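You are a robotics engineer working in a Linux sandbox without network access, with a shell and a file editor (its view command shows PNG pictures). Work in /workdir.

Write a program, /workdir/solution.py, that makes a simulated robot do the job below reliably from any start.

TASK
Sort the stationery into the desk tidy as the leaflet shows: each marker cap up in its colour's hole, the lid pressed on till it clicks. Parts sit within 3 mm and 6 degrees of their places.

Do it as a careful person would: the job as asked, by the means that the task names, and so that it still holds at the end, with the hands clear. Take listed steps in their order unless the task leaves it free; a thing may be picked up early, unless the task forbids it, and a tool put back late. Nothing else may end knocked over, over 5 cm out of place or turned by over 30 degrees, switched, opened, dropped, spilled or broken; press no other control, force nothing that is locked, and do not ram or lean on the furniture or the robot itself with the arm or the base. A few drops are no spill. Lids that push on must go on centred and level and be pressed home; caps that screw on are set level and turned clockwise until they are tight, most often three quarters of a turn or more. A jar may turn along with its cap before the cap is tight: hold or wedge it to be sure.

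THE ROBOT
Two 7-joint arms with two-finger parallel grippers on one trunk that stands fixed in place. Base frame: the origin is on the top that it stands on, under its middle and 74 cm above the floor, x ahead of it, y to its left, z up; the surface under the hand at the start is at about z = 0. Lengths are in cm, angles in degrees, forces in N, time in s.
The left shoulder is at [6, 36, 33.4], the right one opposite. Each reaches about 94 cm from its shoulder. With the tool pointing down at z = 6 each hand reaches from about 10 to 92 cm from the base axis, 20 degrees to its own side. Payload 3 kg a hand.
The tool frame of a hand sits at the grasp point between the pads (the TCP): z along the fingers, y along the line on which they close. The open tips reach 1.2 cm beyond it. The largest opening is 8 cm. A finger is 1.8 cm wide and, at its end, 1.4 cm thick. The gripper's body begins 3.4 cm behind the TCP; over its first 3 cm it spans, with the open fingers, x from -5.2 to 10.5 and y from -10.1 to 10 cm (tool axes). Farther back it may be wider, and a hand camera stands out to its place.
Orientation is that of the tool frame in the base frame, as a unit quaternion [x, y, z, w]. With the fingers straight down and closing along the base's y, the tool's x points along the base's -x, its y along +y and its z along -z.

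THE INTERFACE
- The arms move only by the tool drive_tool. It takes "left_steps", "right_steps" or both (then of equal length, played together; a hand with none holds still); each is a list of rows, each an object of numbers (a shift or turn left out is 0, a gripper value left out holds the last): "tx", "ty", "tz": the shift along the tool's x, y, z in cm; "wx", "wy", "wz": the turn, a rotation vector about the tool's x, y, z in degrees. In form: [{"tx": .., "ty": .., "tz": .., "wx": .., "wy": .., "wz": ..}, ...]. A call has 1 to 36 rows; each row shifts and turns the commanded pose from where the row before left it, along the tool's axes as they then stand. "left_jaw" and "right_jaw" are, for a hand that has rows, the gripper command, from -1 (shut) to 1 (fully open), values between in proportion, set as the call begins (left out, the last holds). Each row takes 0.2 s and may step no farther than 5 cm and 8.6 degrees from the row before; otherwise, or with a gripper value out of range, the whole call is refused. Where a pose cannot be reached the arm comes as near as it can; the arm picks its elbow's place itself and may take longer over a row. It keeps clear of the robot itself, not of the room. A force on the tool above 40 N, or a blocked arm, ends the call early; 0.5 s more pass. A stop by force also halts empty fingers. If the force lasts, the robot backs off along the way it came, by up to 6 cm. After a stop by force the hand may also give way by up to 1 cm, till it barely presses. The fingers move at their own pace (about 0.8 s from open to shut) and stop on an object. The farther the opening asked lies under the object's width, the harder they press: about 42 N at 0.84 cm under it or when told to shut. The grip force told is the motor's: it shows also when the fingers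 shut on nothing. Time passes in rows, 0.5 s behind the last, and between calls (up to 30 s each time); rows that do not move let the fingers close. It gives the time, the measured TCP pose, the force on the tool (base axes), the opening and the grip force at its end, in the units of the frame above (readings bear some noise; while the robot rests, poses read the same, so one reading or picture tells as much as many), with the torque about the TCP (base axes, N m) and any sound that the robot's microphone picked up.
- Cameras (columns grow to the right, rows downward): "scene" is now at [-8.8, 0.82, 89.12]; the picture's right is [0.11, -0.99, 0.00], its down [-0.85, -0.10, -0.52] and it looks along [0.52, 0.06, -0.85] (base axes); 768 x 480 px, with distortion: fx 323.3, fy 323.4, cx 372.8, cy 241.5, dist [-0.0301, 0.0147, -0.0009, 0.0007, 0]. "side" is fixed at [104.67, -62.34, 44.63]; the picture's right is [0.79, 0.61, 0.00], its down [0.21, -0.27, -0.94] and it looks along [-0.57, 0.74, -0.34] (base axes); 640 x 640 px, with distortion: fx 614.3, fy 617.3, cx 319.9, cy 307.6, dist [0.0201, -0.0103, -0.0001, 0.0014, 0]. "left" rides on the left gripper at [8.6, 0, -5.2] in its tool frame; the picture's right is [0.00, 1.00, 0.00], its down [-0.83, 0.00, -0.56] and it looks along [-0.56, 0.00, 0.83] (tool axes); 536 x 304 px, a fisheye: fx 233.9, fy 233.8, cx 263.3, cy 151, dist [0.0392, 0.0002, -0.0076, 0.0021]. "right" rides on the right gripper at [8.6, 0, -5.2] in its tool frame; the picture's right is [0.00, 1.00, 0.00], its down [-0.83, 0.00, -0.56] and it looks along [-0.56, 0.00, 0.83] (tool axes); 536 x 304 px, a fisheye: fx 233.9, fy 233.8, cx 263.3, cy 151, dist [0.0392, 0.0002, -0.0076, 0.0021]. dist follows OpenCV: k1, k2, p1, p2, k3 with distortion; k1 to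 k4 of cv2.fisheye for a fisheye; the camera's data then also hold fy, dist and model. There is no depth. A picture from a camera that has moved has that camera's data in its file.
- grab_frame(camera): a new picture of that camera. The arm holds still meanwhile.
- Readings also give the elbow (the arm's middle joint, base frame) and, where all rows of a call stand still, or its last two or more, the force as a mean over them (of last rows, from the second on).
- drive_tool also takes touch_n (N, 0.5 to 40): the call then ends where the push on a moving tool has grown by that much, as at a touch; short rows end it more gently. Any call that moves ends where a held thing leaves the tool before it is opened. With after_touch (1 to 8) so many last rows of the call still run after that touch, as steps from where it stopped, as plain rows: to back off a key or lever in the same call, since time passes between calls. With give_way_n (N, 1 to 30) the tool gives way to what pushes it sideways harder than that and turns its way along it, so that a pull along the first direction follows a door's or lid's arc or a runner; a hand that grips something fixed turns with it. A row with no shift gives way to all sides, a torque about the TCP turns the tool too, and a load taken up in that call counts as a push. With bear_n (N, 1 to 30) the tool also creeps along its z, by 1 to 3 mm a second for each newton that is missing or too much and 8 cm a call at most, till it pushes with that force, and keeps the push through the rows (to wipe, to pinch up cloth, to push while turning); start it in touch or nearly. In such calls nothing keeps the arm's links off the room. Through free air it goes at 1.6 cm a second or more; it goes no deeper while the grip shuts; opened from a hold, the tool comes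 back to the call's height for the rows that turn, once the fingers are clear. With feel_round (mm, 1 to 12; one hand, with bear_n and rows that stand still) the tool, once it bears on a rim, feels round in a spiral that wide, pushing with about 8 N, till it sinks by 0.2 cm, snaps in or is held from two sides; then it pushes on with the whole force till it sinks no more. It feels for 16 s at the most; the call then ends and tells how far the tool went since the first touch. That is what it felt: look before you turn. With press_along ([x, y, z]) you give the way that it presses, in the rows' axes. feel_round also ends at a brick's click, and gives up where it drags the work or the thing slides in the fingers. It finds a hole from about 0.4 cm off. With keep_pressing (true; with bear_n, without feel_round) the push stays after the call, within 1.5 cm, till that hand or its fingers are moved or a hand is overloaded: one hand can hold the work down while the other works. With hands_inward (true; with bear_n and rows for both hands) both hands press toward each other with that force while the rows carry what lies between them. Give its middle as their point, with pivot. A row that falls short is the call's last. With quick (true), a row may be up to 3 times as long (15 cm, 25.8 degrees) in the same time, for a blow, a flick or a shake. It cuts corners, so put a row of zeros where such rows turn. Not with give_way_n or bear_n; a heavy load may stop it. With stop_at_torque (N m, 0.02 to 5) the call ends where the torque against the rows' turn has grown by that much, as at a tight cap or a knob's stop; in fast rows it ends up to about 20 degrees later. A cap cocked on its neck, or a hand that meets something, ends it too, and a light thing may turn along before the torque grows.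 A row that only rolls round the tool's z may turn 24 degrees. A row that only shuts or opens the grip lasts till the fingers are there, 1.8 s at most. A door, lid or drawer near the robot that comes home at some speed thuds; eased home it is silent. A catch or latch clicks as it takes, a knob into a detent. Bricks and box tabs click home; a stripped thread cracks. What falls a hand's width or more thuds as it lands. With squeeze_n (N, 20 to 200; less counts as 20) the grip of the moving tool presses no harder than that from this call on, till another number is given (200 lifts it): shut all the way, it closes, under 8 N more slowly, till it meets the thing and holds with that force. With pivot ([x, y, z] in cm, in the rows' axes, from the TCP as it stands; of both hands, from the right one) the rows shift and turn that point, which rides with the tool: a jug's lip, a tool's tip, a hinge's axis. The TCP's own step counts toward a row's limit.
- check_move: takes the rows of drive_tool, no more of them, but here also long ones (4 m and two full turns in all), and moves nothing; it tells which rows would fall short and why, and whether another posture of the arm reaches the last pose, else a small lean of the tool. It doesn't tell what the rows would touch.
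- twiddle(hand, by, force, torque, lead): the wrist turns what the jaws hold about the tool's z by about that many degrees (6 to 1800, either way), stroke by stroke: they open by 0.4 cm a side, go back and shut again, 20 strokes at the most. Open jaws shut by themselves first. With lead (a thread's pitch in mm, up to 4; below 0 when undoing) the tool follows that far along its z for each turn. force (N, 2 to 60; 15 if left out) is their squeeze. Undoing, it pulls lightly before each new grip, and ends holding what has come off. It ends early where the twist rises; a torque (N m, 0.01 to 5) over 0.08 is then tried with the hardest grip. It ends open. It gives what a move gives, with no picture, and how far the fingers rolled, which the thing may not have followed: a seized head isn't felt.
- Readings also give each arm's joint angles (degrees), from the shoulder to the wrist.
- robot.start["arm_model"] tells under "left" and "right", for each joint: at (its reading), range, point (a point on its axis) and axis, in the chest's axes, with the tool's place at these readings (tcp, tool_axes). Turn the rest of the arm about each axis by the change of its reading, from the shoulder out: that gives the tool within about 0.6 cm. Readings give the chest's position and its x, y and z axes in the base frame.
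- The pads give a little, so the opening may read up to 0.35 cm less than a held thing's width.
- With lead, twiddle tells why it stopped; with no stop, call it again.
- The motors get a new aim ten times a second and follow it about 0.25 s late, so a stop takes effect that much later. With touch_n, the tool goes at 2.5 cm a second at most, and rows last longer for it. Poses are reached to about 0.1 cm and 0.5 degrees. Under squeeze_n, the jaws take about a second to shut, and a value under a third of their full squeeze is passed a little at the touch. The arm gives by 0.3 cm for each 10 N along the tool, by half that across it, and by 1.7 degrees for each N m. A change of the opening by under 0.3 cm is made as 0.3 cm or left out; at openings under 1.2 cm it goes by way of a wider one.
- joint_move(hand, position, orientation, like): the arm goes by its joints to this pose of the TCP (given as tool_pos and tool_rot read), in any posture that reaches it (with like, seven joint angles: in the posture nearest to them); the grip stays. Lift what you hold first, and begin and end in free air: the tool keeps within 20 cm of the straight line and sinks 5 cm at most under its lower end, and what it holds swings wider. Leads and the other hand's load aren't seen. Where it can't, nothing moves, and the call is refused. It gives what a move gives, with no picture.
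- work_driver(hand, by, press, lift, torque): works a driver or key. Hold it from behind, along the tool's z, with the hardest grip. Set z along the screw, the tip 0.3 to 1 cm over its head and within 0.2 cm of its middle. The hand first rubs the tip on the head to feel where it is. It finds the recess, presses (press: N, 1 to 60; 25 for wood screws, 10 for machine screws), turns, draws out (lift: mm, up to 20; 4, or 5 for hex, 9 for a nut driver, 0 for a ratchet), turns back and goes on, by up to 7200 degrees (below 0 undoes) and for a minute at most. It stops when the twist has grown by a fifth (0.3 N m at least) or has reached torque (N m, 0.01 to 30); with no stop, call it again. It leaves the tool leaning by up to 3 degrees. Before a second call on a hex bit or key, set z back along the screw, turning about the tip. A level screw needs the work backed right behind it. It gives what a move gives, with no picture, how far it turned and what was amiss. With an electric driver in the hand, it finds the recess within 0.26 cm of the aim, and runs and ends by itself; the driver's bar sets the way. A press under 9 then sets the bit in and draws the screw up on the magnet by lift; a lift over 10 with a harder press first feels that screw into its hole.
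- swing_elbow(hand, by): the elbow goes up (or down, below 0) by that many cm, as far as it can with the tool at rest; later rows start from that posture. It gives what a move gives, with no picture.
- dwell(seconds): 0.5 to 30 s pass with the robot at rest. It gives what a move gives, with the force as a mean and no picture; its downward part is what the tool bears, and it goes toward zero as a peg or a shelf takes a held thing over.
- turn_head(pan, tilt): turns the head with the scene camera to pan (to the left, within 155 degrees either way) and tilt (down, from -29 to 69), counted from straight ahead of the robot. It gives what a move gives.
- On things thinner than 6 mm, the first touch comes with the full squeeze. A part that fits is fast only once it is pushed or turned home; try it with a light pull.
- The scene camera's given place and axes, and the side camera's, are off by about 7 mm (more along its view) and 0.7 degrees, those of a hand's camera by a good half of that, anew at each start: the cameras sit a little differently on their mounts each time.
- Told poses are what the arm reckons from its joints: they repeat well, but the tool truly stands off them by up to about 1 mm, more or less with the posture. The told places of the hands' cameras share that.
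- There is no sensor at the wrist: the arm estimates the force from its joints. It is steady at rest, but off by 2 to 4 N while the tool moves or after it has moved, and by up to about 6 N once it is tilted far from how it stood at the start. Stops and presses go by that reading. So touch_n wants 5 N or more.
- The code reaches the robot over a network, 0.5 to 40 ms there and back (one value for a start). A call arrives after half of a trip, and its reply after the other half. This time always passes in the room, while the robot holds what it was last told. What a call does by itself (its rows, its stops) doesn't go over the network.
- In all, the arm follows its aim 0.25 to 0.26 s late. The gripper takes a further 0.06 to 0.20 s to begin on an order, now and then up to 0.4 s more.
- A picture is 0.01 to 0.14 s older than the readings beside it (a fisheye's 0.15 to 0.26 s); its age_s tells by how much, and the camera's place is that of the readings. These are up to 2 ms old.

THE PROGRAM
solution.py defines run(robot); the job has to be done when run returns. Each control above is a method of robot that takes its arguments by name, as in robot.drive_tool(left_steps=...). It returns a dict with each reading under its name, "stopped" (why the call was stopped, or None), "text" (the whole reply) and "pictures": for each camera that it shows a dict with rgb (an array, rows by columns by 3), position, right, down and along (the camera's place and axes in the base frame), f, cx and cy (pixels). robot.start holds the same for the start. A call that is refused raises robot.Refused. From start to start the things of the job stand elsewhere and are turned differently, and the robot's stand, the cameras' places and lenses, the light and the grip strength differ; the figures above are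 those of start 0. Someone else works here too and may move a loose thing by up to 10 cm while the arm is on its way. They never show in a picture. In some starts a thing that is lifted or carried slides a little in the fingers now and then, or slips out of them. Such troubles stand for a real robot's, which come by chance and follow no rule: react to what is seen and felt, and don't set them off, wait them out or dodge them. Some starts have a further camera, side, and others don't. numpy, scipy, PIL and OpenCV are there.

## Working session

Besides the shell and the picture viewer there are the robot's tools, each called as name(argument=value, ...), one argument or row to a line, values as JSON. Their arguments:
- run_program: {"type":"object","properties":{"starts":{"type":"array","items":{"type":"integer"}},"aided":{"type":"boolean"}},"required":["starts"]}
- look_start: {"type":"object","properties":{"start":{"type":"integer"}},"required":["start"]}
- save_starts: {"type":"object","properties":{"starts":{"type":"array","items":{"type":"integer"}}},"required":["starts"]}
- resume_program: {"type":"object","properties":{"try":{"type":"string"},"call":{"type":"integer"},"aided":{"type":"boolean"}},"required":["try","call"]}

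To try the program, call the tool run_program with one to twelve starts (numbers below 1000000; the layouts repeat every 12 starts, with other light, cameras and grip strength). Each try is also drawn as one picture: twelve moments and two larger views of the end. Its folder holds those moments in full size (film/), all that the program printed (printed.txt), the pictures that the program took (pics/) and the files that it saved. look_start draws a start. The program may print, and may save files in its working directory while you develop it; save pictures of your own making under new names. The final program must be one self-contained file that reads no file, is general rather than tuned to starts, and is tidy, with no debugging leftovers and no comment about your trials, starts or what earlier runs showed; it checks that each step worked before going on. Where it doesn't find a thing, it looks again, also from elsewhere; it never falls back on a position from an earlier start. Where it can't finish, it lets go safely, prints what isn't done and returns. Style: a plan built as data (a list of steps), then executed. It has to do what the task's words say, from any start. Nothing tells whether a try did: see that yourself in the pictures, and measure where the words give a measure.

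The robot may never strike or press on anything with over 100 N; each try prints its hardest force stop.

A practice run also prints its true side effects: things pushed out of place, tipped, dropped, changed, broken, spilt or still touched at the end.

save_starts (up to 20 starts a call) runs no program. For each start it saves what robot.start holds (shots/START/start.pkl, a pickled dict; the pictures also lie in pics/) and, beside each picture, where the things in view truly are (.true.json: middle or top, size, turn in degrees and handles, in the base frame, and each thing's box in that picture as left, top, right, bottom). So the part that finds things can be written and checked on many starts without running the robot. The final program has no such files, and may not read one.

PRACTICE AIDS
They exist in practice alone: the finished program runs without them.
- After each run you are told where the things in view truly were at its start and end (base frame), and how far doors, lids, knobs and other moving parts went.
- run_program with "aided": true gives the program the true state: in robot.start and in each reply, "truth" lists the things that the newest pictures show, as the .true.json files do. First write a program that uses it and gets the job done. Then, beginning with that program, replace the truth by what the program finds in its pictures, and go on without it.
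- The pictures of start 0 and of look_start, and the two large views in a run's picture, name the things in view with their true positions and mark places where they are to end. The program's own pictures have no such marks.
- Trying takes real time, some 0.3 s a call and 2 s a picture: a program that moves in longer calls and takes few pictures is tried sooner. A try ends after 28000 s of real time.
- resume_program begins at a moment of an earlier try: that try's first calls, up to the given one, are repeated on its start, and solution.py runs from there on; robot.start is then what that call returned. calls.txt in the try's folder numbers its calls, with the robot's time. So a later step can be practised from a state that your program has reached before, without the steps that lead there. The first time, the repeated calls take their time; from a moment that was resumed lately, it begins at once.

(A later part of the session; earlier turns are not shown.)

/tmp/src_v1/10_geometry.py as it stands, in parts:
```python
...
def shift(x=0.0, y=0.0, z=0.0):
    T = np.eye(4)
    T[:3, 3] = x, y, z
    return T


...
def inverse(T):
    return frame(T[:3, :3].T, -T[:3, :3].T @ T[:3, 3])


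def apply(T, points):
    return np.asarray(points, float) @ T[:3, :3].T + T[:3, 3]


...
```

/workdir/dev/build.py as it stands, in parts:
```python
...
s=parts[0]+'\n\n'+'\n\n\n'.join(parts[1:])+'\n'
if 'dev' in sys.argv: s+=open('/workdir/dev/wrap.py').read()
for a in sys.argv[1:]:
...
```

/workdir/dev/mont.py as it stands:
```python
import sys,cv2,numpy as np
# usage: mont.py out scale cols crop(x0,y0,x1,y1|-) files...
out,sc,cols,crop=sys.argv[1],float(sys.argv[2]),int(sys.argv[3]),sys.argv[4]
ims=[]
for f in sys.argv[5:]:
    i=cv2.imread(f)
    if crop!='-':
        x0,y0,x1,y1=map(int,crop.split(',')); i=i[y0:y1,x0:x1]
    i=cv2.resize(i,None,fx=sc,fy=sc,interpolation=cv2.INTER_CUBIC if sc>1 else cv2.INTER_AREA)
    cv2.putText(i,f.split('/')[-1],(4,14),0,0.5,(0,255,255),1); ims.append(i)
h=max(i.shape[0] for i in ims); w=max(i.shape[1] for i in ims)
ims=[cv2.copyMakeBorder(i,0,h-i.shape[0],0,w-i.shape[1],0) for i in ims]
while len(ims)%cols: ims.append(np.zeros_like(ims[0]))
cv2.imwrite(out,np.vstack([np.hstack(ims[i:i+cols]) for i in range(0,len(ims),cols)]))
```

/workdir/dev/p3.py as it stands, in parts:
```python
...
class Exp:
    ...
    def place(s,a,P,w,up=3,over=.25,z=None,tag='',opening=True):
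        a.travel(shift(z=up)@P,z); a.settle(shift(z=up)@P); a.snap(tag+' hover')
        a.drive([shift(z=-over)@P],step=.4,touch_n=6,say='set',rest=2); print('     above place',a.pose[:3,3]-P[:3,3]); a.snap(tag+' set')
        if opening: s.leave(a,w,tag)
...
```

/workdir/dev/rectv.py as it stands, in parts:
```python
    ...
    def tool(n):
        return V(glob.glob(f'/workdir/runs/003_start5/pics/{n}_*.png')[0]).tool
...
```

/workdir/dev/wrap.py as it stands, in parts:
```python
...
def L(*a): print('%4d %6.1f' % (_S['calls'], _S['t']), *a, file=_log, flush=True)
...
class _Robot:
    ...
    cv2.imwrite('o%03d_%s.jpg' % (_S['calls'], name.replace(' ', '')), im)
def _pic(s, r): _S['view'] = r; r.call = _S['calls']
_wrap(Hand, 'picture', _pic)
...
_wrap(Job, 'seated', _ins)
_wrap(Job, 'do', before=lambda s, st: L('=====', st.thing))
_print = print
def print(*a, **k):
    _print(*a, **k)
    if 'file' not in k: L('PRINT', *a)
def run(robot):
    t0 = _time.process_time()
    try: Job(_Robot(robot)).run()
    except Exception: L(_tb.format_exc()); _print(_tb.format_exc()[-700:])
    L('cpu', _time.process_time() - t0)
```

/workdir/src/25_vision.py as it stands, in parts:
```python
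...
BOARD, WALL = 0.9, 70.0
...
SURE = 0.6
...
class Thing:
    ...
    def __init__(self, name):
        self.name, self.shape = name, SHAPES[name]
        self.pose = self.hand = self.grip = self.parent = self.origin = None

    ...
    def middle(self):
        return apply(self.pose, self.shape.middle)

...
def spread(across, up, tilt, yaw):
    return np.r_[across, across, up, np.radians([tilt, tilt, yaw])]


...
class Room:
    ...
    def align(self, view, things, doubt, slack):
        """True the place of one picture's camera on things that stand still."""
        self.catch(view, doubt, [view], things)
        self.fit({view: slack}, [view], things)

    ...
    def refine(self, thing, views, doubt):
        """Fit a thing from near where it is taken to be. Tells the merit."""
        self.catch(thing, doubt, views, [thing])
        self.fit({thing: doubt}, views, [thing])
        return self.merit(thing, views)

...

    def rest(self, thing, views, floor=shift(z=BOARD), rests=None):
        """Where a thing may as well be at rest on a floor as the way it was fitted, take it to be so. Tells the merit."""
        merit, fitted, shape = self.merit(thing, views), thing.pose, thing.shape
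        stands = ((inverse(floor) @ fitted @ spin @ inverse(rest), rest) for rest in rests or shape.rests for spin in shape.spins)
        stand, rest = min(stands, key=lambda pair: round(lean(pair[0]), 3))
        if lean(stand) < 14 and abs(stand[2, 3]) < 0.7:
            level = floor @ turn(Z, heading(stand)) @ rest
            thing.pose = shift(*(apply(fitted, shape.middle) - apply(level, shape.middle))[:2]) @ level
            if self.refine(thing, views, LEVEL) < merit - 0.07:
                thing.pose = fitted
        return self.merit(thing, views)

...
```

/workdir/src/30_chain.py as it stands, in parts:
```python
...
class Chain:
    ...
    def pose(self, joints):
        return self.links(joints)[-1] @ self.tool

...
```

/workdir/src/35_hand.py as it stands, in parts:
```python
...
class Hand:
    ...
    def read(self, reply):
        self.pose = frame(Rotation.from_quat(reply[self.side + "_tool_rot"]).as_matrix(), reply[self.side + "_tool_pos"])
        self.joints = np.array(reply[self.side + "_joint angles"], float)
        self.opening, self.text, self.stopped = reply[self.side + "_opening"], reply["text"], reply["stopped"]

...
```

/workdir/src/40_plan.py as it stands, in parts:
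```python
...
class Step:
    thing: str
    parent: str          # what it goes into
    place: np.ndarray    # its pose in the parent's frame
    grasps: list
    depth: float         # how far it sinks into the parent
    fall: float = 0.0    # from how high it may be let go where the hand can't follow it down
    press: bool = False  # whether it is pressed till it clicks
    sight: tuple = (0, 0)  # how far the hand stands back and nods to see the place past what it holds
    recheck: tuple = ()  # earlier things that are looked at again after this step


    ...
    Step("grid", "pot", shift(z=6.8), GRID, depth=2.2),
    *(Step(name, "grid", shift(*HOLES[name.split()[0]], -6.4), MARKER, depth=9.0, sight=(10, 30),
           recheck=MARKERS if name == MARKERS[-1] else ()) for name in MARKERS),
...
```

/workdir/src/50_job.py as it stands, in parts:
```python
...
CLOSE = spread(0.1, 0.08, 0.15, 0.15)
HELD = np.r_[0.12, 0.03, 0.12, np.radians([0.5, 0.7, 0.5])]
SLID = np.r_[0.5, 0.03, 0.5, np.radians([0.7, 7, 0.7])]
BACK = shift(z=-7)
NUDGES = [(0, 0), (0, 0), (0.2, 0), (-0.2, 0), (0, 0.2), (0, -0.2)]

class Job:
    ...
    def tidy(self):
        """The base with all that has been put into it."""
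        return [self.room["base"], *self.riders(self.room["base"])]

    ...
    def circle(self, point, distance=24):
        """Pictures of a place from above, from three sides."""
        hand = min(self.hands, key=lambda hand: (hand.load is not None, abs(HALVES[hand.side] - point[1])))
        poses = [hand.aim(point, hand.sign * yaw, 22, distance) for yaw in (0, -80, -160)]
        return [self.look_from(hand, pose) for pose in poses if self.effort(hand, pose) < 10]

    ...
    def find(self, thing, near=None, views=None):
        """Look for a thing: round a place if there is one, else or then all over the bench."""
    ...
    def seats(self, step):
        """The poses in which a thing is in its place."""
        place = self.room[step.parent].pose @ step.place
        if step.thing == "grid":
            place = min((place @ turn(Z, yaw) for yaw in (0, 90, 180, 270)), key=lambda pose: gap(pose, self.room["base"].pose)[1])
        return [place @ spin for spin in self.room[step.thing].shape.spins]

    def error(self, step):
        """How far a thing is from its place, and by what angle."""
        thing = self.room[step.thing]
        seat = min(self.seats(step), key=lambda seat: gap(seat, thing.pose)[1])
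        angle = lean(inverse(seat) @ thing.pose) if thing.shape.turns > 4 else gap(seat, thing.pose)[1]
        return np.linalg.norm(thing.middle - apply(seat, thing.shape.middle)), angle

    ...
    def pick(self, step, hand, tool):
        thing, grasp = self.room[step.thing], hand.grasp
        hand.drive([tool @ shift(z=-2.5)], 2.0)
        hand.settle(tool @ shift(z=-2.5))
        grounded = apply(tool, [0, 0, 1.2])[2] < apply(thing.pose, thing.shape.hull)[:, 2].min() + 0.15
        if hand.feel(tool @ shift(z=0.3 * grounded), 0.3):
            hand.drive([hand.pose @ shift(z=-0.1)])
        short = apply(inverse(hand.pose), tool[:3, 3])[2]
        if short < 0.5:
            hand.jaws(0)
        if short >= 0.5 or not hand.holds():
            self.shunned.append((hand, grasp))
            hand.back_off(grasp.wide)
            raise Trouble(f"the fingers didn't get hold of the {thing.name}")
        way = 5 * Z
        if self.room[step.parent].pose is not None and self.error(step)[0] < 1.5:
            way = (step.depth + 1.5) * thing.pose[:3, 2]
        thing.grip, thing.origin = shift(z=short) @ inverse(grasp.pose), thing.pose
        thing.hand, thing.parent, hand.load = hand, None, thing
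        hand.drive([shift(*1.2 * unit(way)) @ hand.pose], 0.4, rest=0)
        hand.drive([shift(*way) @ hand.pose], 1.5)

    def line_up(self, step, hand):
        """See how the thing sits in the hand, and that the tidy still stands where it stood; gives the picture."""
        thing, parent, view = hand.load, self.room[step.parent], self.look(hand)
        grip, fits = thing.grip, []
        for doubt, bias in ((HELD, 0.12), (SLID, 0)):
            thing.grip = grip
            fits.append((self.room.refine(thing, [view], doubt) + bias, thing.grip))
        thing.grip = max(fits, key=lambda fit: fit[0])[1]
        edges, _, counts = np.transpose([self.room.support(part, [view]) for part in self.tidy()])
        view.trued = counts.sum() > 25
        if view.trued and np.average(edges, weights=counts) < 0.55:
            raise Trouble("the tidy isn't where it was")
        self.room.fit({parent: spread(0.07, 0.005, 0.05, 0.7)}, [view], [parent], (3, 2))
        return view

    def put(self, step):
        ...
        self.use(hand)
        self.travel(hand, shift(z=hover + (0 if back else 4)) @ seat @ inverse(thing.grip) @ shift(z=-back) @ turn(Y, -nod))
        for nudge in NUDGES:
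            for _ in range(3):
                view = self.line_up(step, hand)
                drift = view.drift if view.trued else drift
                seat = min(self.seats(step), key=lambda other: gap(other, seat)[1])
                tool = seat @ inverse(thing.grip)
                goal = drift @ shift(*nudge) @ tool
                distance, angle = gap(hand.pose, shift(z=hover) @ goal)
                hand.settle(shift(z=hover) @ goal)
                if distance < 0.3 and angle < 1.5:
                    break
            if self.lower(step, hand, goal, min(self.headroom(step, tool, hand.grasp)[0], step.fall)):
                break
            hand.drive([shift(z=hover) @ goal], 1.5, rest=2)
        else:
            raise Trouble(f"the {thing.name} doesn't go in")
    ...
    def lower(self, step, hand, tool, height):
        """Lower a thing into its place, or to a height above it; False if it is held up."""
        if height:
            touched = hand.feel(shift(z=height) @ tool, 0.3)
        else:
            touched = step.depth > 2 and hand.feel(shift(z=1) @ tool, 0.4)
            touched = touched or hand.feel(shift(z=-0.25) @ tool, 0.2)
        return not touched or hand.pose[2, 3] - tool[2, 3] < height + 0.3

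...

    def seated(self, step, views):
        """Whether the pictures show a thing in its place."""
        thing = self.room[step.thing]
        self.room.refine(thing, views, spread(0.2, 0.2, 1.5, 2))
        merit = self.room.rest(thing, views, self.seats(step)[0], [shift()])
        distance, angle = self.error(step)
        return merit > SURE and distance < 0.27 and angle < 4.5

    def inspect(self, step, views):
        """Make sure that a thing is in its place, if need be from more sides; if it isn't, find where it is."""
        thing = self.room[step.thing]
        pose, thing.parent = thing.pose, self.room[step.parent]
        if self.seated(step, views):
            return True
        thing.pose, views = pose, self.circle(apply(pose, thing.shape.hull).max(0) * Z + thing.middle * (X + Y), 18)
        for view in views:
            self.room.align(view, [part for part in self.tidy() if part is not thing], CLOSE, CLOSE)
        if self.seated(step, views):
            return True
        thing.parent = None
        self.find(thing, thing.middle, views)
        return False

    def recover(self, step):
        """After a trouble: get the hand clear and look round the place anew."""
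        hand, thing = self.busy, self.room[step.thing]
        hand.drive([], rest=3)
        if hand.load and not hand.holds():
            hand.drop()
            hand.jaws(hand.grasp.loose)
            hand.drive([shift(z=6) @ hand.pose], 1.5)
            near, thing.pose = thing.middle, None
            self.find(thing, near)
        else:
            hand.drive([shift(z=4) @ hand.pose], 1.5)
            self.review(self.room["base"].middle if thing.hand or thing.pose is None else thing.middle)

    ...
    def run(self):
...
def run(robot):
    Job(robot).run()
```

run_program(
  starts=[133,134],
  aided=true,
)

```text
start 133: the program ran to its end; ended at 2743 s after 1689 calls; force stops 0; side effects: none; picture: runs/013_start133/film.png
truly, at the start (base frame, cm): bamboo base middle [46.5, 11.8, 1.8], turned 90.0 degrees; mesh pot middle [41.5, -11.7, 5.4], turned 86.0 degrees; marker grid middle [54.5, -13.7, 3.1], turned 170.0 degrees; red flipchart marker middle [62.8, -6.9, 1.7], turned 96.0 degrees; black flipchart marker middle [62.7, -0.6, 1.7], turned -94.0 degrees; green flipchart marker middle [62.6, 5.1, 1.7], turned 83.0 degrees; blue flipchart marker middle [62.6, 10.9, 1.7], turned 94.0 degrees; frosted case middle [46.0, 36.8, 3.2], turned -178.0 degrees; divider middle [48.0, -26.7, 3.4], turned 90.0 degrees; memo block middle [63.5, 18.8, 1.8], turned 81.0 degrees; divider middle [48.0, -22.7, 3.4], turned 90.0 degrees; memo block middle [63.6, 29.3, 1.8], turned 145.0 degrees; big pink clip middle [65.0, -16.2, 1.4], turned 160.0 degrees; big green clip middle [64.5, 39.9, 1.4], turned 25.0 degrees; frosted lid middle [46.0, 50.0, 2.3], turned -180.0 degrees; slotted block middle [48.0, -24.7, 1.7], turned 90.0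 degrees
truly, at the end (base frame, cm): bamboo base middle [46.5, 11.8, 1.8], turned 90.0 degrees; mesh pot middle [46.4, 0.1, 6.4], turned 90.0 degrees; marker grid middle [46.4, 0.1, 10.9], turned 90.0 degrees; red flipchart marker middle [48.2, -1.6, 9.1], turned 45.0 degrees; black flipchart marker middle [44.6, -1.6, 9.1], turned 1.0 degrees; green flipchart marker middle [48.1, 1.8, 9.1], turned 113.0 degrees; blue flipchart marker middle [44.6, 1.8, 9.1], turned -180.0 degrees; frosted case middle [46.0, 36.8, 3.2], turned -178.0 degrees; divider middle [48.0, -26.7, 3.4], turned 90.0 degrees; memo block middle [63.5, 18.8, 1.8], turned 81.0 degrees; divider middle [48.0, -22.7, 3.4], turned 90.0 degrees; memo block middle [63.6, 29.3, 1.8], turned 145.0 degrees; big pink clip middle [65.0, -16.2, 1.4], turned 160.0 degrees; big green clip middle [64.5, 39.9, 1.4], turned 25.0 degrees; frosted lid middle [46.0, 50.0, 2.3], turned -180.0 degrees; slotted block middle [48.0, -24.7, 1.7], turned 90.0 degrees
blue marker: the blue marker isn't to be seen
blue marker: the blue marker isn't to be seen
blue marker: the blue marker isn't to be seen
blue marker: the blue marker isn't to be seen
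blue marker: the blue marker isn't to be seen
blue marker: the blue marker isn't to be seen
red marker: the red marker isn't to be seen
red marker: the red marker isn't to be seen
red marker: the red marker isn't to be seen
red marker: the red marker isn't to be seen
red marker: the red marker isn't to be seen
red marker: the red marker isn't to be seen
black marker: the black marker isn't to be seen
black marker: the black marker isn't to be seen
black marker: the black marker isn't to be seen
black marker: the black marker isn't to be seen
black marker: the black marker isn't to be seen
black marker: the black marker isn't to be seen
Not done: black marker, case, first divider, second divider, first memo block, second memo block, pink clip, green clip, lid

start 134: the program ran to its end; ended at 1261 s after 766 calls; force stops 0; side effects: none; picture: runs/013_start134/film.png
truly, at the start (base frame, cm): bamboo base middle [46.5, 16.8, 1.8], turned 90.0 degrees; mesh pot middle [42.5, -8.2, 5.4], turned 98.0 degrees; marker grid middle [54.5, -8.7, 3.1], turned 170.0 degrees; red flipchart marker middle [62.8, -1.9, 1.7], turned 96.0 degrees; black flipchart marker middle [62.7, 4.3, 1.7], turned -94.0 degrees; green flipchart marker middle [62.6, 10.1, 1.7], turned 83.0 degrees; blue flipchart marker middle [62.6, 15.8, 1.7], turned 94.0 degrees; frosted case middle [46.0, 41.8, 3.2], turned -178.0 degrees; divider middle [48.0, -21.7, 3.4], turned 90.0 degrees; memo block middle [60.8, 21.7, 1.8], turned 96.0 degrees; divider middle [48.0, -17.7, 3.4], turned 90.0 degrees; memo block middle [67.3, 34.1, 1.8], turned -134.0 degrees; big pink clip middle [65.0, -11.2, 1.4], turned 160.0 degrees; big green clip middle [64.5, 44.8, 1.4], turned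 25.0 degrees; frosted lid middle [46.0, 55.0, 2.3], turned 180.0 degrees; stationery board middle [52.5, 17.8, 0.5], turned 90.0 degrees
truly, at the end (base frame, cm): bamboo base middle [46.5, 16.8, 1.8], turned 90.0 degrees; mesh pot middle [46.5, 5.0, 6.4], turned 90.0 degrees; marker grid middle [46.5, 4.9, 10.9], turned 90.0 degrees; red flipchart marker middle [63.5, -1.9, 1.7], turned 96.0 degrees; black flipchart marker middle [62.7, 4.3, 1.7], turned -94.0 degrees; green flipchart marker middle [48.2, 6.7, 9.1], turned 115.0 degrees; blue flipchart marker middle [44.6, 6.7, 9.1], turned 180.0 degrees; frosted case middle [46.0, 41.8, 3.2], turned -178.0 degrees; divider middle [48.0, -21.7, 3.4], turned 90.0 degrees; memo block middle [60.8, 21.7, 1.8], turned 96.0 degrees; divider middle [48.0, -17.7, 3.4], turned 90.0 degrees; memo block middle [67.3, 34.1, 1.8], turned -134.0 degrees; big pink clip middle [65.0, -11.3, 1.4], turned 160.0 degrees; big green clip middle [64.5, 44.9, 1.4], turned 25.0 degrees; frosted lid middle [46.0, 55.0, 2.3], turned 180.0 degrees; slotted block middle [48.0, -19.7, 1.7], turned 90.0 degrees
grid: stopped in row 5 (right hand): the held thing left the tool; the commanded pose is now the measured one
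red marker: the red marker doesn't go in
red marker: the red marker doesn't go in
red marker: the red marker doesn't go in
red marker: the red marker doesn't go in
red marker: the red marker doesn't go in
red marker: the red marker doesn't go in
Not done: red marker, black marker, case, first divider, second divider, first memo block, second memo block, pink clip, green clip, lid
```

```bash
cd /workdir && cat > dev/lg.sh <<'EOF'
# usage: lg.sh run from-pattern count [extra grep -v]
sed -n "/$2/,\$p" /workdir/runs/$1/log.txt | grep -v -E "${4:-travel}" | head -$3 | sed 's/  */ /g; s/\[ /[/g; s/ \]/]/g; s/-0\. /0 /g; s/0\. /0 /g' | cut -c1-${5:-250}
EOF
bash dev/lg.sh 013_start133 "== green marker" 26; echo; bash dev/lg.sh 013_start134 "== grid" 16; echo;  bash dev/lg.sh 013_start134 "== red marker" 22
```

```text
 140 220.4 ===== green marker
 140 220.4 choose green marker left 0 [26. 39. 4. 113. -5. 28. 27.]
 148 239.0 search green marker True [69.18 4.2 1.74] y82.6 l89.9 [(1.41, 0.89), (1.36, 0.89), (0.9, 0.55), (0.84, 0.5)] TRUE d[-0.11 -0.03 0.05] dy-0.4 tilt90
 148 239.0 approach [69.18 4.2 1.74] y82.6 l89.9 [0.01 -0.07 0.11 0.09 -0.15 -0.03] TRUE d[-0.11 -0.03 0.05] dy-0.4 tilt90
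 156 252.0 jaws 0 1.62 [57.99 5.65 2.23]
 162 262.6 line_up grip [0.18 -0.01 -0.1 0.19 -0.39 -0.16] [0.92 0.25 22.] TRUE d[0.02 -0.03 0.36] dy0.1 tilt30 | parent [0.97 0.95 206.] TRUE d[-0.05 -0.05 -0.06] dy0.5 tilt0 off [0.02 0.17 0.11 0.1 0.01 -0.16]
 168 269.7 line_up grip [0.18 0.01 -0.14 0.25 -0.16 -0.04] [0.91 0.2 22.] TRUE d[0.2 0.08 0.29] dy-0.2 tilt1 | parent [0 0 0.] TRUE d[-0.05 -0.05 -0.06] dy0.5 tilt0 off [0 0 0 0 0 0.]
 175 283.3 stop touch [] [48.54, 1.88, 13.78] [-1.3, -0.5, 2.5] 1.62 
 175 283.3 lower True height 0.00 [0.01 -0.04 0.19]
 176 285.5 jaws 2.2 2.21 [48.54 1.89 13.77]
 179 288.4 seated green marker True [0.07 0.01] [-0.06 -0.03 0 -0.01 -0.01 1.51] [0.9 0.58 33.] TRUE d[0.18 0.12 -0.09] dy1.5 tilt0
 179 288.4 ===== blue marker
 179 288.4 choose blue marker left 0 [23. 36. 3. 119. -4. 25. 33.]
 184 300.3 search blue marker True [69.22 11.21 1.75] y93.9 l90.0 [(1.46, 0.89), (1.41, 0.89), (0.94, 0.54), (1.04, 0.66)] TRUE d[-0.11 -0.14 0.05] dy-0.1 tilt90
 184 300.3 approach [69.22 11.21 1.75] y93.9 l90.0 [-0.08 -0.01 0.13 0.21 0.06 -0.04] TRUE d[-0.11 -0.14 0.05] dy-0.1 tilt90
 190 311.0 jaws 0 1.62 [57.89 10.54 2.27]
 196 322.4 line_up grip [0.16 0.09 -0.04 -0.41 -0.47 -0.33] [0.89 0.22 23.] TRUE d[-0.04 0.05 0.3] dy0.3 tilt30 | parent [0.91 0.77 191.] TRUE d[0.15 0.1 -0.06] dy0.4 tilt0 off [-0.22 0.24 0.15 0.09 -0.01 -0.21]
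 202 329.6 line_up grip [0.18 0.12 -0.06 -0.46 -0.29 -0.34] [0.94 0.15 24.] TRUE d[-0.16 0.15 0.34] dy-0.7 tilt0 | parent [0.39 0.58 4.] TRUE d[0.13 0.07 -0.06] dy0.4 tilt0 off [0 0 0 0 0 0.]
 207 340.9 stop touch [] [44.63, 2.05, 13.79] [-0.9, -0.5, 2.9] 1.62 
 207 340.9 lower True height 0.00 [0.02 0.08 0.14]
 208 342.8 jaws 2.2 2.21 [44.64 2.05 13.79]
 211 345.6 seated blue marker True [0.02 0.01] [-0.02 0.01 0 -0.01 -0.01 0.5] [0.87 0.92 33.] TRUE d[0.14 0.14 -0.09] dy-0.1 tilt0
 211 345.6 ===== red marker
 211 345.6 choose red marker right 0 [25. 38. 4. 115. -5. 27. 26.]
 219 367.2 search red marker True [69.5 -6.34 1.75] y95.8 l90.0 [(1.46, 0.89), (1.41, 0.89), (0.9, 0.52), (0.89, 0.53)] TRUE d[-0.02 -0.13 0.05] dy-0.2 tilt90
 219 367.2 approach [69.5 -6.34 1.75] y95.8 l90.0 [-0.1 0.01 -0.01 0.02 -0.02 0.04] TRUE d[-0.02 -0.13 0.05] dy-0.2 tilt90

 100 176.7 ===== grid
 100 176.7 choose grid right 0 [21. 30 8. 125. -9. 26. -135.]
 108 197.0 search grid True [54.56 -8.74 0.92] y170.0 l0.1 [(1.47, 0.87), (1.42, 0.87), (0.51, 0.1), (0.5, 0.1)] TRUE d[0.06 -0.05 -0.01] dy-0.0 tilt0
 108 197.0 approach [54.56 -8.74 0.92] y170.0 l0.1 [-0.03 -0.05 0.04 0.05 0.01 -0.07] TRUE d[0.06 -0.05 -0.01] dy-0.0 tilt0
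 111 204.3 jaws 0 0.96 [54.56 -8.79 4.93]
 113 206.8 stop stopped in row 5 (right hand): the held thing left the tool; the commanded pose is now the measured one [] [54.53, -8.8, 11.19] [0.1, 0.8, -2.4] 0.0 [-0.7, 24.7, 29.2, 125.5, -21.6, 34.3, -125.6]
 113 206.8 PRINT grid: stopped in row 5 (right hand): the held thing left the tool; the commanded pose is now the measured one
 115 210.0 jaws 2.5 2.5 [54.53 -8.8 11.17]
 129 234.0 search grid True [54.39 -8.77 0.99] y169.6 l0.4 [(1.53, 0.96), (1.5, 0.96), (1.42, 0.96), (0.48, 0.04), (0.48, 0.04), (0.47, 0.04)] TRUE d[-0.01 -0.06 0.06] dy-0.4 tilt0
 129 234.0 choose grid right 0 [21. 30 8. 125. -9. 26. -134.]
 134 241.0 search grid True [54.45 -8.76 0.9] y169.8 l0.0 [(1.47, 0.86), (1.42, 0.86), (0.51, 0.1), (0.5, 0.1)] TRUE d[0.05 -0.06 -0.02] dy-0.2 tilt0
 134 241.0 approach [54.45 -8.76 0.9] y169.8 l0.0 [-0.04 -0.04 0.05 0.02 0 -0.08] TRUE d[0.05 -0.06 -0.02] dy-0.2 tilt0
 140 251.8 jaws 0 0.96 [54.41 -8.77 4.87]
 146 260.9 line_up grip [-0.04 0.02 0.32 0.06 -0.46 -0.09] [0.97 0.79 167.] TRUE d[-0.04 -0.08 0.06] dy-0.1 tilt1 | parent [0.87 0.8 76.] TRUE d[0.08 -0.03 -0.06] dy0.1 tilt0 off [-0.06 -0.05 0.01 -0.17 -0.06 -0.06]
 152 268.1 line_up grip [-0.05 0.01 0.3 0.04 -0.31 -0.06] [0.93 0.78 166.] TRUE d[-0.01 -0.04 0.14] dy-0.1 tilt0 | parent [0.84 0.9 72.] TRUE d[0.08 0 -0.05] dy-0.1 tilt0 off [-0.07 -0.03 0.07 -0.13 0 -0.07]
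 155 273.8 stop touch [] [46.58, 4.98, 13.07] [0.0, 0.9, 0.1] 0.94 

 225 395.0 ===== red marker
 225 395.0 choose red marker right 0 [28. 41. 4. 109. -5. 30 31.]
 233 415.9 search red marker True [69.59 -1.28 1.75] y95.9 l90.0 [(1.44, 0.88), (1.4, 0.88), (0.9, 0.53), (0.89, 0.54)] TRUE d[0.08 -0.07 0.05] dy-0.1 tilt90
 233 415.9 approach [69.59 -1.28 1.75] y95.9 l90.0 [-0.02 0.11 0.09 0.12 0.02 -0.09] TRUE d[0.08 -0.07 0.05] dy-0.1 tilt90
 240 426.0 stop touch [] [58.23, -2.43, 2.06] [1.4, 0.5, 0.6] 3.23 
 242 430.1 jaws 0 1.62 [58.23 -2.43 2.17]
 248 439.5 line_up grip [0.19 0.05 -0.1 -0.05 -1.14 0.07] [0.95 0.85 18.] TRUE d[0.2 -0.15 0.22] dy0.1 tilt30 | parent [0.95 0.82 178.] TRUE d[0.16 0.14 -0.08] dy-0.1 tilt0 off [0.37 0.01 0.04 -0.03 -0.29 0.11]
 254 446.6 line_up grip [0.23 0.08 -0.15 0.11 -1.18 -0.09] [0.96 0.95 18.] TRUE d[0.3 -0.2 0.09] dy0.0 tilt2 | parent [0 0 0.] TRUE d[0.16 0.14 -0.08] dy-0.1 tilt0 off [-0.02 -0.04 0.01 0.06 -0.02 -0.01]
 257 449.0 line_up grip [0.26 0.06 -0.16 0.04 -0.98 -0.01] [0.96 0.94 18.] TRUE d[0.27 -0.18 0.16] dy-0.1 tilt2 | parent [0 0 0.] TRUE d[0.16 0.14 -0.08] dy-0.1 tilt0 off [-0.02 -0.03 0.01 0.03 -0.02 -0.01]
 260 452.9 stop touch [] [48.55, 3.0, 22.49] [3.8, 1.2, -1.2] 1.62 
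 260 452.9 lower False height 0.00 [0.03 -0.02 9.17]
 262 454.0 line_up grip [0.32 0.06 -0.17 0.14 -0.87 0.29] [0.96 0.95 18.] TRUE d[0.28 -0.24 0.17] dy-0.0 tilt2 | parent [0 0 0.] TRUE d[0.16 0.14 -0.08] dy-0.1 tilt0 off [-0.02 -0.03 0.01 0.03 -0.02 -0.02]
 267 460.1 stop touch [] [48.6, 2.99, 22.52] [4.3, 0.9, 2.1] 1.62 
 267 460.1 lower False height 0.00 [0.08 -0.02 9.26]
 269 461.2 line_up grip [0.29 0.06 -0.16 0.14 -0.69 0.39] [0.95 0.92 18.] TRUE d[0.22 -0.24 0.14] dy-0.1 tilt1 | parent [0 0 0.] TRUE d[0.16 0.14 -0.08] dy-0.1 tilt0 off [-0.02 -0.03 0.01 0.04 -0.02 -0.02]
 275 468.8 stop touch [] [48.79, 2.95, 21.76] [2.7, 0.4, -1.0] 1.62 
 275 468.8 lower False height 0.00 [0.07 -0.06 8.47]
 277 470.1 line_up grip [0.33 0.07 -0.2 0.22 -0.39 0.31] [0.96 0.94 18.] TRUE d[0.27 -0.27 0.19] dy0.1 tilt1 | parent [0 0 0.] TRUE d[0.06 -0.06 -0.08] dy-1.1 tilt0 off [-0.02 -0.04 0.01 0.04 -0.02 -0.02]
 283 475.9 line_up grip [0.35 0.06 -0.23 0.35 -0.39 0.4] [0.94 0.96 18.] TRUE d[0.25 -0.23 0.28] dy0.3 tilt1 | parent [0 0 0.] TRUE d[0.06 -0.06 -0.08] dy-1.1 tilt0 off [-0.02 -0.03 0.01 0.04 -0.03 -0.01]
 288 486.8 stop touch [] [48.37, 3.06, 13.55] [3.3, 2.1, 1.0] 1.62 
 288 486.8 lower False height 0.00 [0.09 0 0.33]
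 290 489.1 line_up grip [0.48 0.07 -0.29 0.53 -0.56 0.31] [0.99 0.95 14.] TRUE d[0.27 -0.19 0.41] dy1.1 tilt1 | parent [0 0 0.] TRUE d[0.16 -0.06 -0.08] dy-0.1 tilt0 off [-0.02 -0.03 0.01 0.03 -0.03 -0.02]
```

```bash
cd /workdir && bash dev/lg.sh 013_start133 "== black marker" 22 "travel|search|choose" 200; ls runs/013_start133/*done*marker.jpg | head -12 | tr '\n' ' '; F=$(ls runs/013_start133/*done*marker.jpg | sed -n '4p;6p'); python3 dev/mont.py /tmp/m.png 2 2 220,60,580,340 $F
```

```text
 247 411.9 ===== black marker
 253 430.9 joint_move right [23.42 34.55 7.82 87.3 -5.22 58.49 -143.35]
 255 433.6 approach [55.98 -0.25 1.74] y-94.0 l90.0 [0.02 -0.04 0.03 0.11 0.01 -0.06] TRUE d[0.02 -0.12 0.05] dy0.0 tilt90
 262 446.0 jaws 0 1.58 [67.32 -0.96 2.13]
 269 463.4 line_up grip [0.2 -0.03 -0.2 0.03 -0.81 -0.04] [0.93 0.68 23.] TRUE d[-0.03 -0.11 0.26] dy0.1 tilt30 | parent [0.91 0.6 165.] TRUE d[0.08 -0.06 -0.06] dy0.1 tilt0 off [0.29 0.2 0.03 0.17 -0
 275 470.6 line_up grip [0.18 -0.01 -0.17 -0.14 -0.83 -0.11] [0.87 0.15 24.] TRUE d[0 -0.22 0.21] dy-0.3 tilt0 | parent [0.97 0.34 4.] TRUE d[0.07 -0.05 -0.06] dy0.1 tilt0 off [0.01 0.05 -0.03 -0.09 -
 282 484.2 stop touch [] [44.68, -1.94, 13.63] [-1.0, 1.5, -0.6] 1.58 
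 282 484.2 lower True height 0.00 [0 -0.04 0.16]
 283 486.1 jaws 2.2 2.19 [44.68 -1.94 13.62]
 286 489.0 seated black marker True [0.22 1.98] [-0.36 -0.04 0.13 0.59 1.88 1.52] [0.93 0.96 33.] TRUE d[-0.06 -0.27 0.04] dy0.7 tilt0
 298 509.0 seated green marker True [0.23 0.36] [-0.07 -0.02 0.22 -0.34 0.12 1.46] [0.91 0.6 28.] TRUE d[0.07 -0.01 0.13] dy1.1 tilt0
 298 509.0 seated blue marker False [0.38 1.35] [0.08 0.4 0.28 1.19 -0.63 0.54] [0.81 0.83 33.] TRUE d[0.06 -0.22 0.19] dy0.7 tilt0
 298 509.0 ===== blue marker
 298 509.0 seated blue marker False [0.26 0.] [0.01 0.26 0 0 0 0.53] [0 0 0.] TRUE d[0.06 -0.22 -0.09] dy0.7 tilt0
 310 530.8 seated blue marker False [0.57 1.83] [0.12 0.49 0.49 1.68 -0.7 -0.12] [0.91 0.79 25.] TRUE d[0.03 -0.25 0.4] dy0.0 tilt0
 373 625.9 PRINT blue marker: the blue marker isn't to be seen
 450 750.0 PRINT blue marker: the blue marker isn't to be seen
 527 874.5 PRINT blue marker: the blue marker isn't to be seen
 600 995.4 joint_move right [32.78 10.99 13.49 126.56 -3.77 42.82 -121.18]
 606 1001.0 PRINT blue marker: the blue marker isn't to be seen
 683 1123.5 PRINT blue marker: the blue marker isn't to be seen
 760 1245.9 PRINT blue marker: the blue marker isn't to be seen
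runs/013_start133/o1222_doneblackmarker.jpg runs/013_start133/o1234_doneblackmarker.jpg runs/013_start133/o179_donegreenmarker.jpg runs/013_start133/o211_donebluemarker.jpg runs/013_start133/o247_doneredmarker.jpg runs/013_start133/o286_doneblackmarker.jpg runs/013_start133/o298_donebluemarker.jpg runs/013_start133/o298_donegreenmarker.jpg runs/013_start133/o310_donebluemarker.jpg runs/013_start133/o760_doneredmarker.jpg runs/013_start133/o772_doneredmarker.jpg 
```

View /tmp/m.png

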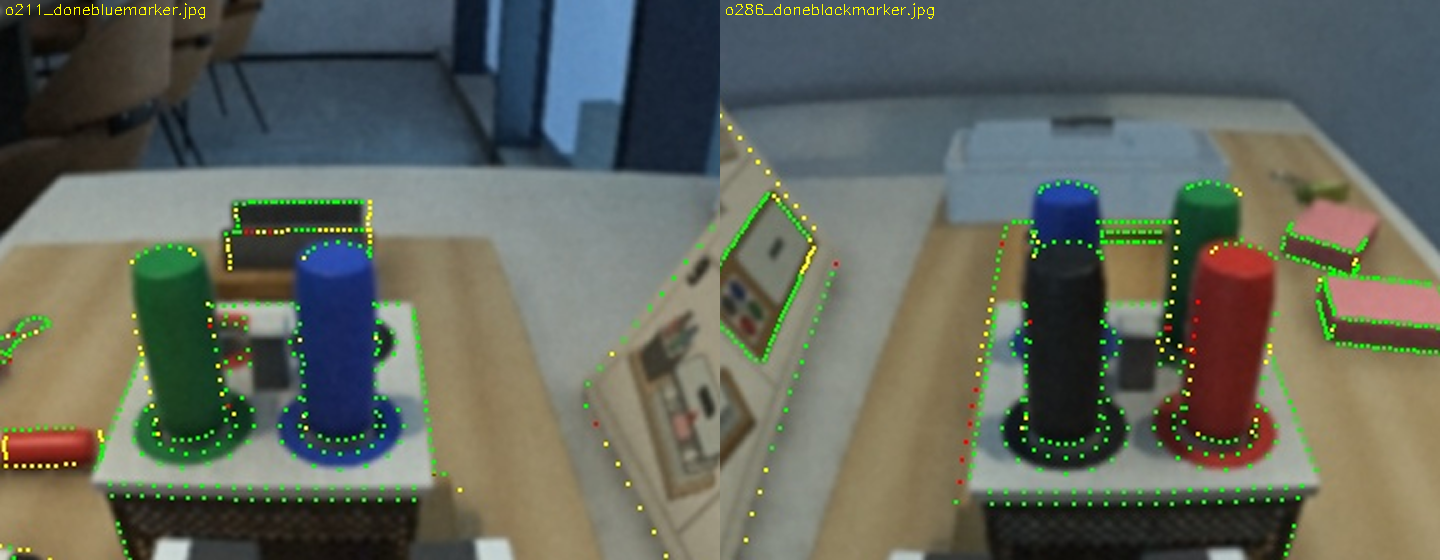

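```bash
cd /workdir && python3 - <<'EOF'
p='src/50_job.py'; s=open(p).read()
s=s.replace("HELD = np.r_[0.12, 0.03, 0.12, np.radians([0.5, 0.7, 0.5])]","HELD = np.r_[0.15, 0.02, 0.05, np.radians([0.7, 0.15, 0.15])]")
s=s.replace("SLID = np.r_[0.5, 0.03, 0.5, np.radians([0.7, 7, 0.7])]","SLID = np.r_[0.5, 0.02, 0.5, np.radians([0.7, 7, 0.3])]")
s=s.replace("NUDGES = [(0, 0), (0, 0), (0.2, 0), (-0.2, 0), (0, 0.2), (0, -0.2)]","NUDGES = [(0, 0), (0, 0), (0, 0.2), (0, -0.2), (0.2, 0), (-0.2, 0), (0, 0.45), (0, -0.45)]")
s=s.replace('''        grip, fits = thing.grip, []
        for doubt, bias in ((HELD, 0.12), (SLID, 0)):
            thing.grip = grip
''','''        fits = []
        for doubt, bias in ((HELD, 0.12), (SLID, 0)):
            thing.grip = thing.first_grip
''')
s=s.replace("thing.grip, thing.origin = shift(z=short) @ inverse(grasp.pose), thing.pose","thing.grip = thing.first_grip = shift(z=short) @ inverse(grasp.pose)\n        thing.origin = thing.pose")
s=s.replace('''                goal = drift @ shift(*nudge) @ tool
''','''                goal = drift @ seat @ shift(*nudge) @ inverse(thing.grip)
''')
s=s.replace("return not touched or hand.pose[2, 3] - tool[2, 3] < height + 0.3","return not touched or hand.pose[2, 3] - tool[2, 3] < (height + 0.3 if height else min(0.7, step.depth / 2))")
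old=s[s.index("    def seated("):s.index("    def recover(")]
new='''    def seated(self, step, views):
        """Whether the pictures show a thing in its place."""
        thing = self.room[step.thing]
        self.room.refine(thing, views, spread(0.2, 0.2, 1.5, 2))
        merit = self.room.rest(thing, views, self.seats(step)[0], [shift()], 0.15)
        distance, angle = self.error(step)
        return merit > SURE and distance < step.slack and angle < 4.5

    def inspect(self, step, views):
        """Make sure that a thing is in its place, if need be from more sides; if it isn't, find where it is."""
        thing = self.room[step.thing]
        pose, thing.parent = thing.pose, self.room[step.parent]
        if views and self.seated(step, views):
            return True
        thing.pose = pose
        views = self.circle([*thing.middle[:2], apply(pose, thing.shape.hull)[:, 2].max()], 17)
        for view in views:
            self.room.align(view, [part for part in self.tidy() if part is not thing], CLOSE, CLOSE)
        if self.seated(step, views):
            return True
        thing.parent = None
        if self.room.refine(thing, views, spread(0.5, 0.5, 5, 6)) < SURE + 0.1:
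            self.find(thing, thing.middle, views)
        return False

'''
s=s.replace(old,new)
open(p,'w').write(s)
p='src/25_vision.py'; s=open(p).read()
s=s.replace("self.pose = self.hand = self.grip = self.parent = self.origin = None","self.pose = self.parent = self.hand = self.grip = self.first_grip = self.origin = None")
s=s.replace("floor=shift(z=BOARD), rests=None):","floor=shift(z=BOARD), rests=None, favour=0.07):").replace("< merit - 0.07:","< merit - favour:")
open(p,'w').write(s)
p='src/40_plan.py'; s=open(p).read()
s=s.replace('''    press: bool = False''','''    slack: float = 0.27  # how far from the middle of its place it may be seen
    press: bool = False''').replace("depth=9.0, sight","depth=9.0, slack=0.4, sight")
open(p,'w').write(s)
p='dev/wrap.py'; s=open(p).read()
s=s.replace("def _pic(s, r): _S['view'] = r; r.call = _S['calls']","""_states = []
def _pic(s, r):
    _S['view'] = r; room = _S['job'].room
    _states.append(dict(call=_S['calls'], side=s.side, opening=s.opening, mount=s.mount, tool=s.pose, truth=_S['truth'], step=_S.get('step'),
        things={n: (t.pose, t.hand and t.hand.side, t.grip, t.first_grip, t.parent and t.parent.name) for n, t in room.things.items()}))""")
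s=s.replace("before=lambda s, st: L('=====', st.thing)","before=lambda s, st: (L('=====', st.thing), _S.update(step=st.thing))")
s=s.replace("    try: Job(_Robot(robot)).run()\n","    try: _S['job'] = Job(_Robot(robot)); _S['job'].run()\n")
s=s.replace("    L('cpu'","    _pickle.dump(_states, open('states.pkl', 'wb'))\n    L('cpu'")
s=s.replace("    if 'file' not in k: L('PRINT', *a)","    if 'file' not in k:\n        L('PRINT', *a); _S['prints'] = _S.get('prints', 0) + 1\n        if _S['prints'] == _LIMIT: raise RuntimeError('enough')")
s=s.replace("_print = print\n","_print = print; _LIMIT = 5\n")
open(p,'w').write(s)
EOF
python3 dev/build.py dev
```

```text
1482 lines
```

run_program(
  starts=[135,136],
  aided=true,
)

```text
start 135: the program ran to its end; ended at 174 s after 90 calls; force stops 0; side effects: none; picture: runs/014_start135/film.png
truly, at the start (base frame, cm): bamboo base middle [46.5, 11.8, 1.8], turned 90.0 degrees; mesh pot middle [34.9, -19.2, 5.4], turned 107.0 degrees; marker grid middle [54.5, -13.7, 3.1], turned 170.0 degrees; red flipchart marker middle [62.8, -6.9, 1.7], turned 96.0 degrees; black flipchart marker middle [62.7, -0.7, 1.7], turned -94.0 degrees; green flipchart marker middle [62.6, 5.1, 1.7], turned 83.0 degrees; blue flipchart marker middle [62.6, 10.8, 1.7], turned 94.0 degrees; frosted case middle [46.0, 36.8, 3.2], turned -178.0 degrees; divider middle [48.0, -26.7, 3.4], turned 90.0 degrees; memo block middle [63.5, 18.8, 1.8], turned 81.0 degrees; divider middle [48.0, -22.7, 3.4], turned 90.0 degrees; memo block middle [64.5, 28.3, 1.8], turned 104.0 degrees; big pink clip middle [65.0, -16.2, 1.4], turned 160.0 degrees; big green clip middle [64.5, 39.8, 1.4], turned 25.0 degrees; frosted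 lid middle [46.0, 50.0, 2.3], turned 180.0 degrees; stationery board middle [52.5, 12.8, 0.5], turned 90.0 degrees
truly, at the end (base frame, cm): bamboo base middle [46.5, 11.8, 1.8], turned 90.0 degrees; mesh pot middle [34.9, -19.2, 5.4], turned 107.0 degrees; marker grid middle [54.5, -13.7, 3.1], turned 170.0 degrees; red flipchart marker middle [62.8, -6.9, 1.7], turned 96.0 degrees; black flipchart marker middle [62.7, -0.7, 1.7], turned -94.0 degrees; green flipchart marker middle [62.6, 5.1, 1.7], turned 83.0 degrees; blue flipchart marker middle [62.6, 10.8, 1.7], turned 94.0 degrees; frosted case middle [46.0, 36.8, 3.2], turned -178.0 degrees; divider middle [48.0, -26.7, 3.4], turned 90.0 degrees; memo block middle [63.5, 18.8, 1.8], turned 81.0 degrees; divider middle [48.0, -22.7, 3.4], turned 90.0 degrees; memo block middle [64.5, 28.3, 1.8], turned 104.0 degrees; big pink clip middle [65.0, -16.2, 1.4], turned 160.0 degrees; big green clip middle [64.5, 39.8, 1.4], turned 25.0 degrees; frosted lid middle [46.0, 50.0, 2.3], turned -180.0 degrees; slotted block middle [48.0, -24.7, 1.7], turned 90.0 degrees
pot: the fingers didn't get hold of the pot
*k)
  File "solution.py", line 693, in trials
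    guesses = sorted((guess for stand in stands for guess in chart.candidates(thing.shape, stand, 6)), key=lambda guess: -guess[0])
  File "solution.py", line 693, in <genexpr>
    guesses = sorted((guess for stand in stands for guess in chart.candidates(thing.shape, stand, 6)), key=lambda guess: -guess[0])
                                                             ~~~~~~~~~~~~~~~~^^^^^^^^^^^^^^^^^^^^^^^
  File "solution.py", line 563, in candidates
    usable = usable[np.linspace(0, len(usable) - 1, 50).astype(int)]
             ~~~~~~^^^^^^^^^^^^^^^^^^^^^^^^^^^^^^^^^^^^^^^^^^^^^^^^^
IndexError: index 0 is out of bounds for axis 0 with size 0

start 136: the program ran to its end; ended at 1059 s after 648 calls; force stops 0; side effects: none; picture: runs/014_start136/film.png
truly, at the start (base frame, cm): bamboo base middle [46.5, 11.8, 1.8], turned 90.0 degrees; mesh pot middle [40.3, -14.1, 5.4], turned -163.0 degrees; marker grid middle [54.5, -13.7, 3.1], turned 170.0 degrees; red flipchart marker middle [62.8, -6.9, 1.7], turned 96.0 degrees; black flipchart marker middle [62.7, -0.7, 1.7], turned -94.0 degrees; green flipchart marker middle [62.6, 5.1, 1.7], turned 83.0 degrees; blue flipchart marker middle [62.6, 10.8, 1.7], turned 94.0 degrees; frosted case middle [46.0, 36.8, 3.2], turned -178.0 degrees; divider middle [48.0, -26.7, 3.4], turned 90.0 degrees; memo block middle [67.2, 19.2, 1.8], turned -91.0 degrees; divider middle [48.0, -22.7, 3.4], turned 90.0 degrees; memo block middle [64.5, 28.3, 1.8], turned 104.0 degrees; big pink clip middle [65.0, -16.2, 1.4], turned 160.0 degrees; big green clip middle [64.5, 39.8, 1.4], turned 25.0 degrees; frosted lid middle [46.0, 50.0, 2.3], turned 180.0 degrees; slotted block middle [48.0, -24.7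, 1.7], turned 90.0 degrees
truly, at the end (base frame, cm): bamboo base middle [46.5, 11.7, 1.8], turned 90.0 degrees; mesh pot middle [46.5, 0.0, 6.4], turned -180.0 degrees; marker grid middle [46.6, 0.0, 10.9], turned 90.0 degrees; red flipchart marker middle [48.3, -1.7, 9.1], turned 46.0 degrees; black flipchart marker middle [44.7, -1.7, 9.1], turned 0.0 degrees; green flipchart marker middle [48.3, 1.8, 9.1], turned 113.0 degrees; blue flipchart marker middle [44.7, 1.7, 9.1], turned -180.0 degrees; frosted case middle [46.4, 16.9, 4.2], turned 90.0 degrees; divider middle [46.4, 20.6, 4.3], turned -90.0 degrees; memo block middle [46.4, 16.8, 4.9], turned -90.0 degrees; divider middle [46.4, 13.1, 4.3], turned -90.0 degrees; memo block middle [46.3, 16.8, 3.2], turned 90.0 degrees; big pink clip middle [46.6, 23.8, 2.8], turned -90.0 degrees; big green clip middle [46.5, 9.9, 2.8], turned -90.0 degrees; frosted lid middle [46.4, 16.9, 7.1], turned 90.0 degrees; slotted block middle [48.0, -25.0, 1.7], turned 90.0 degrees
Everything is in its place.
```

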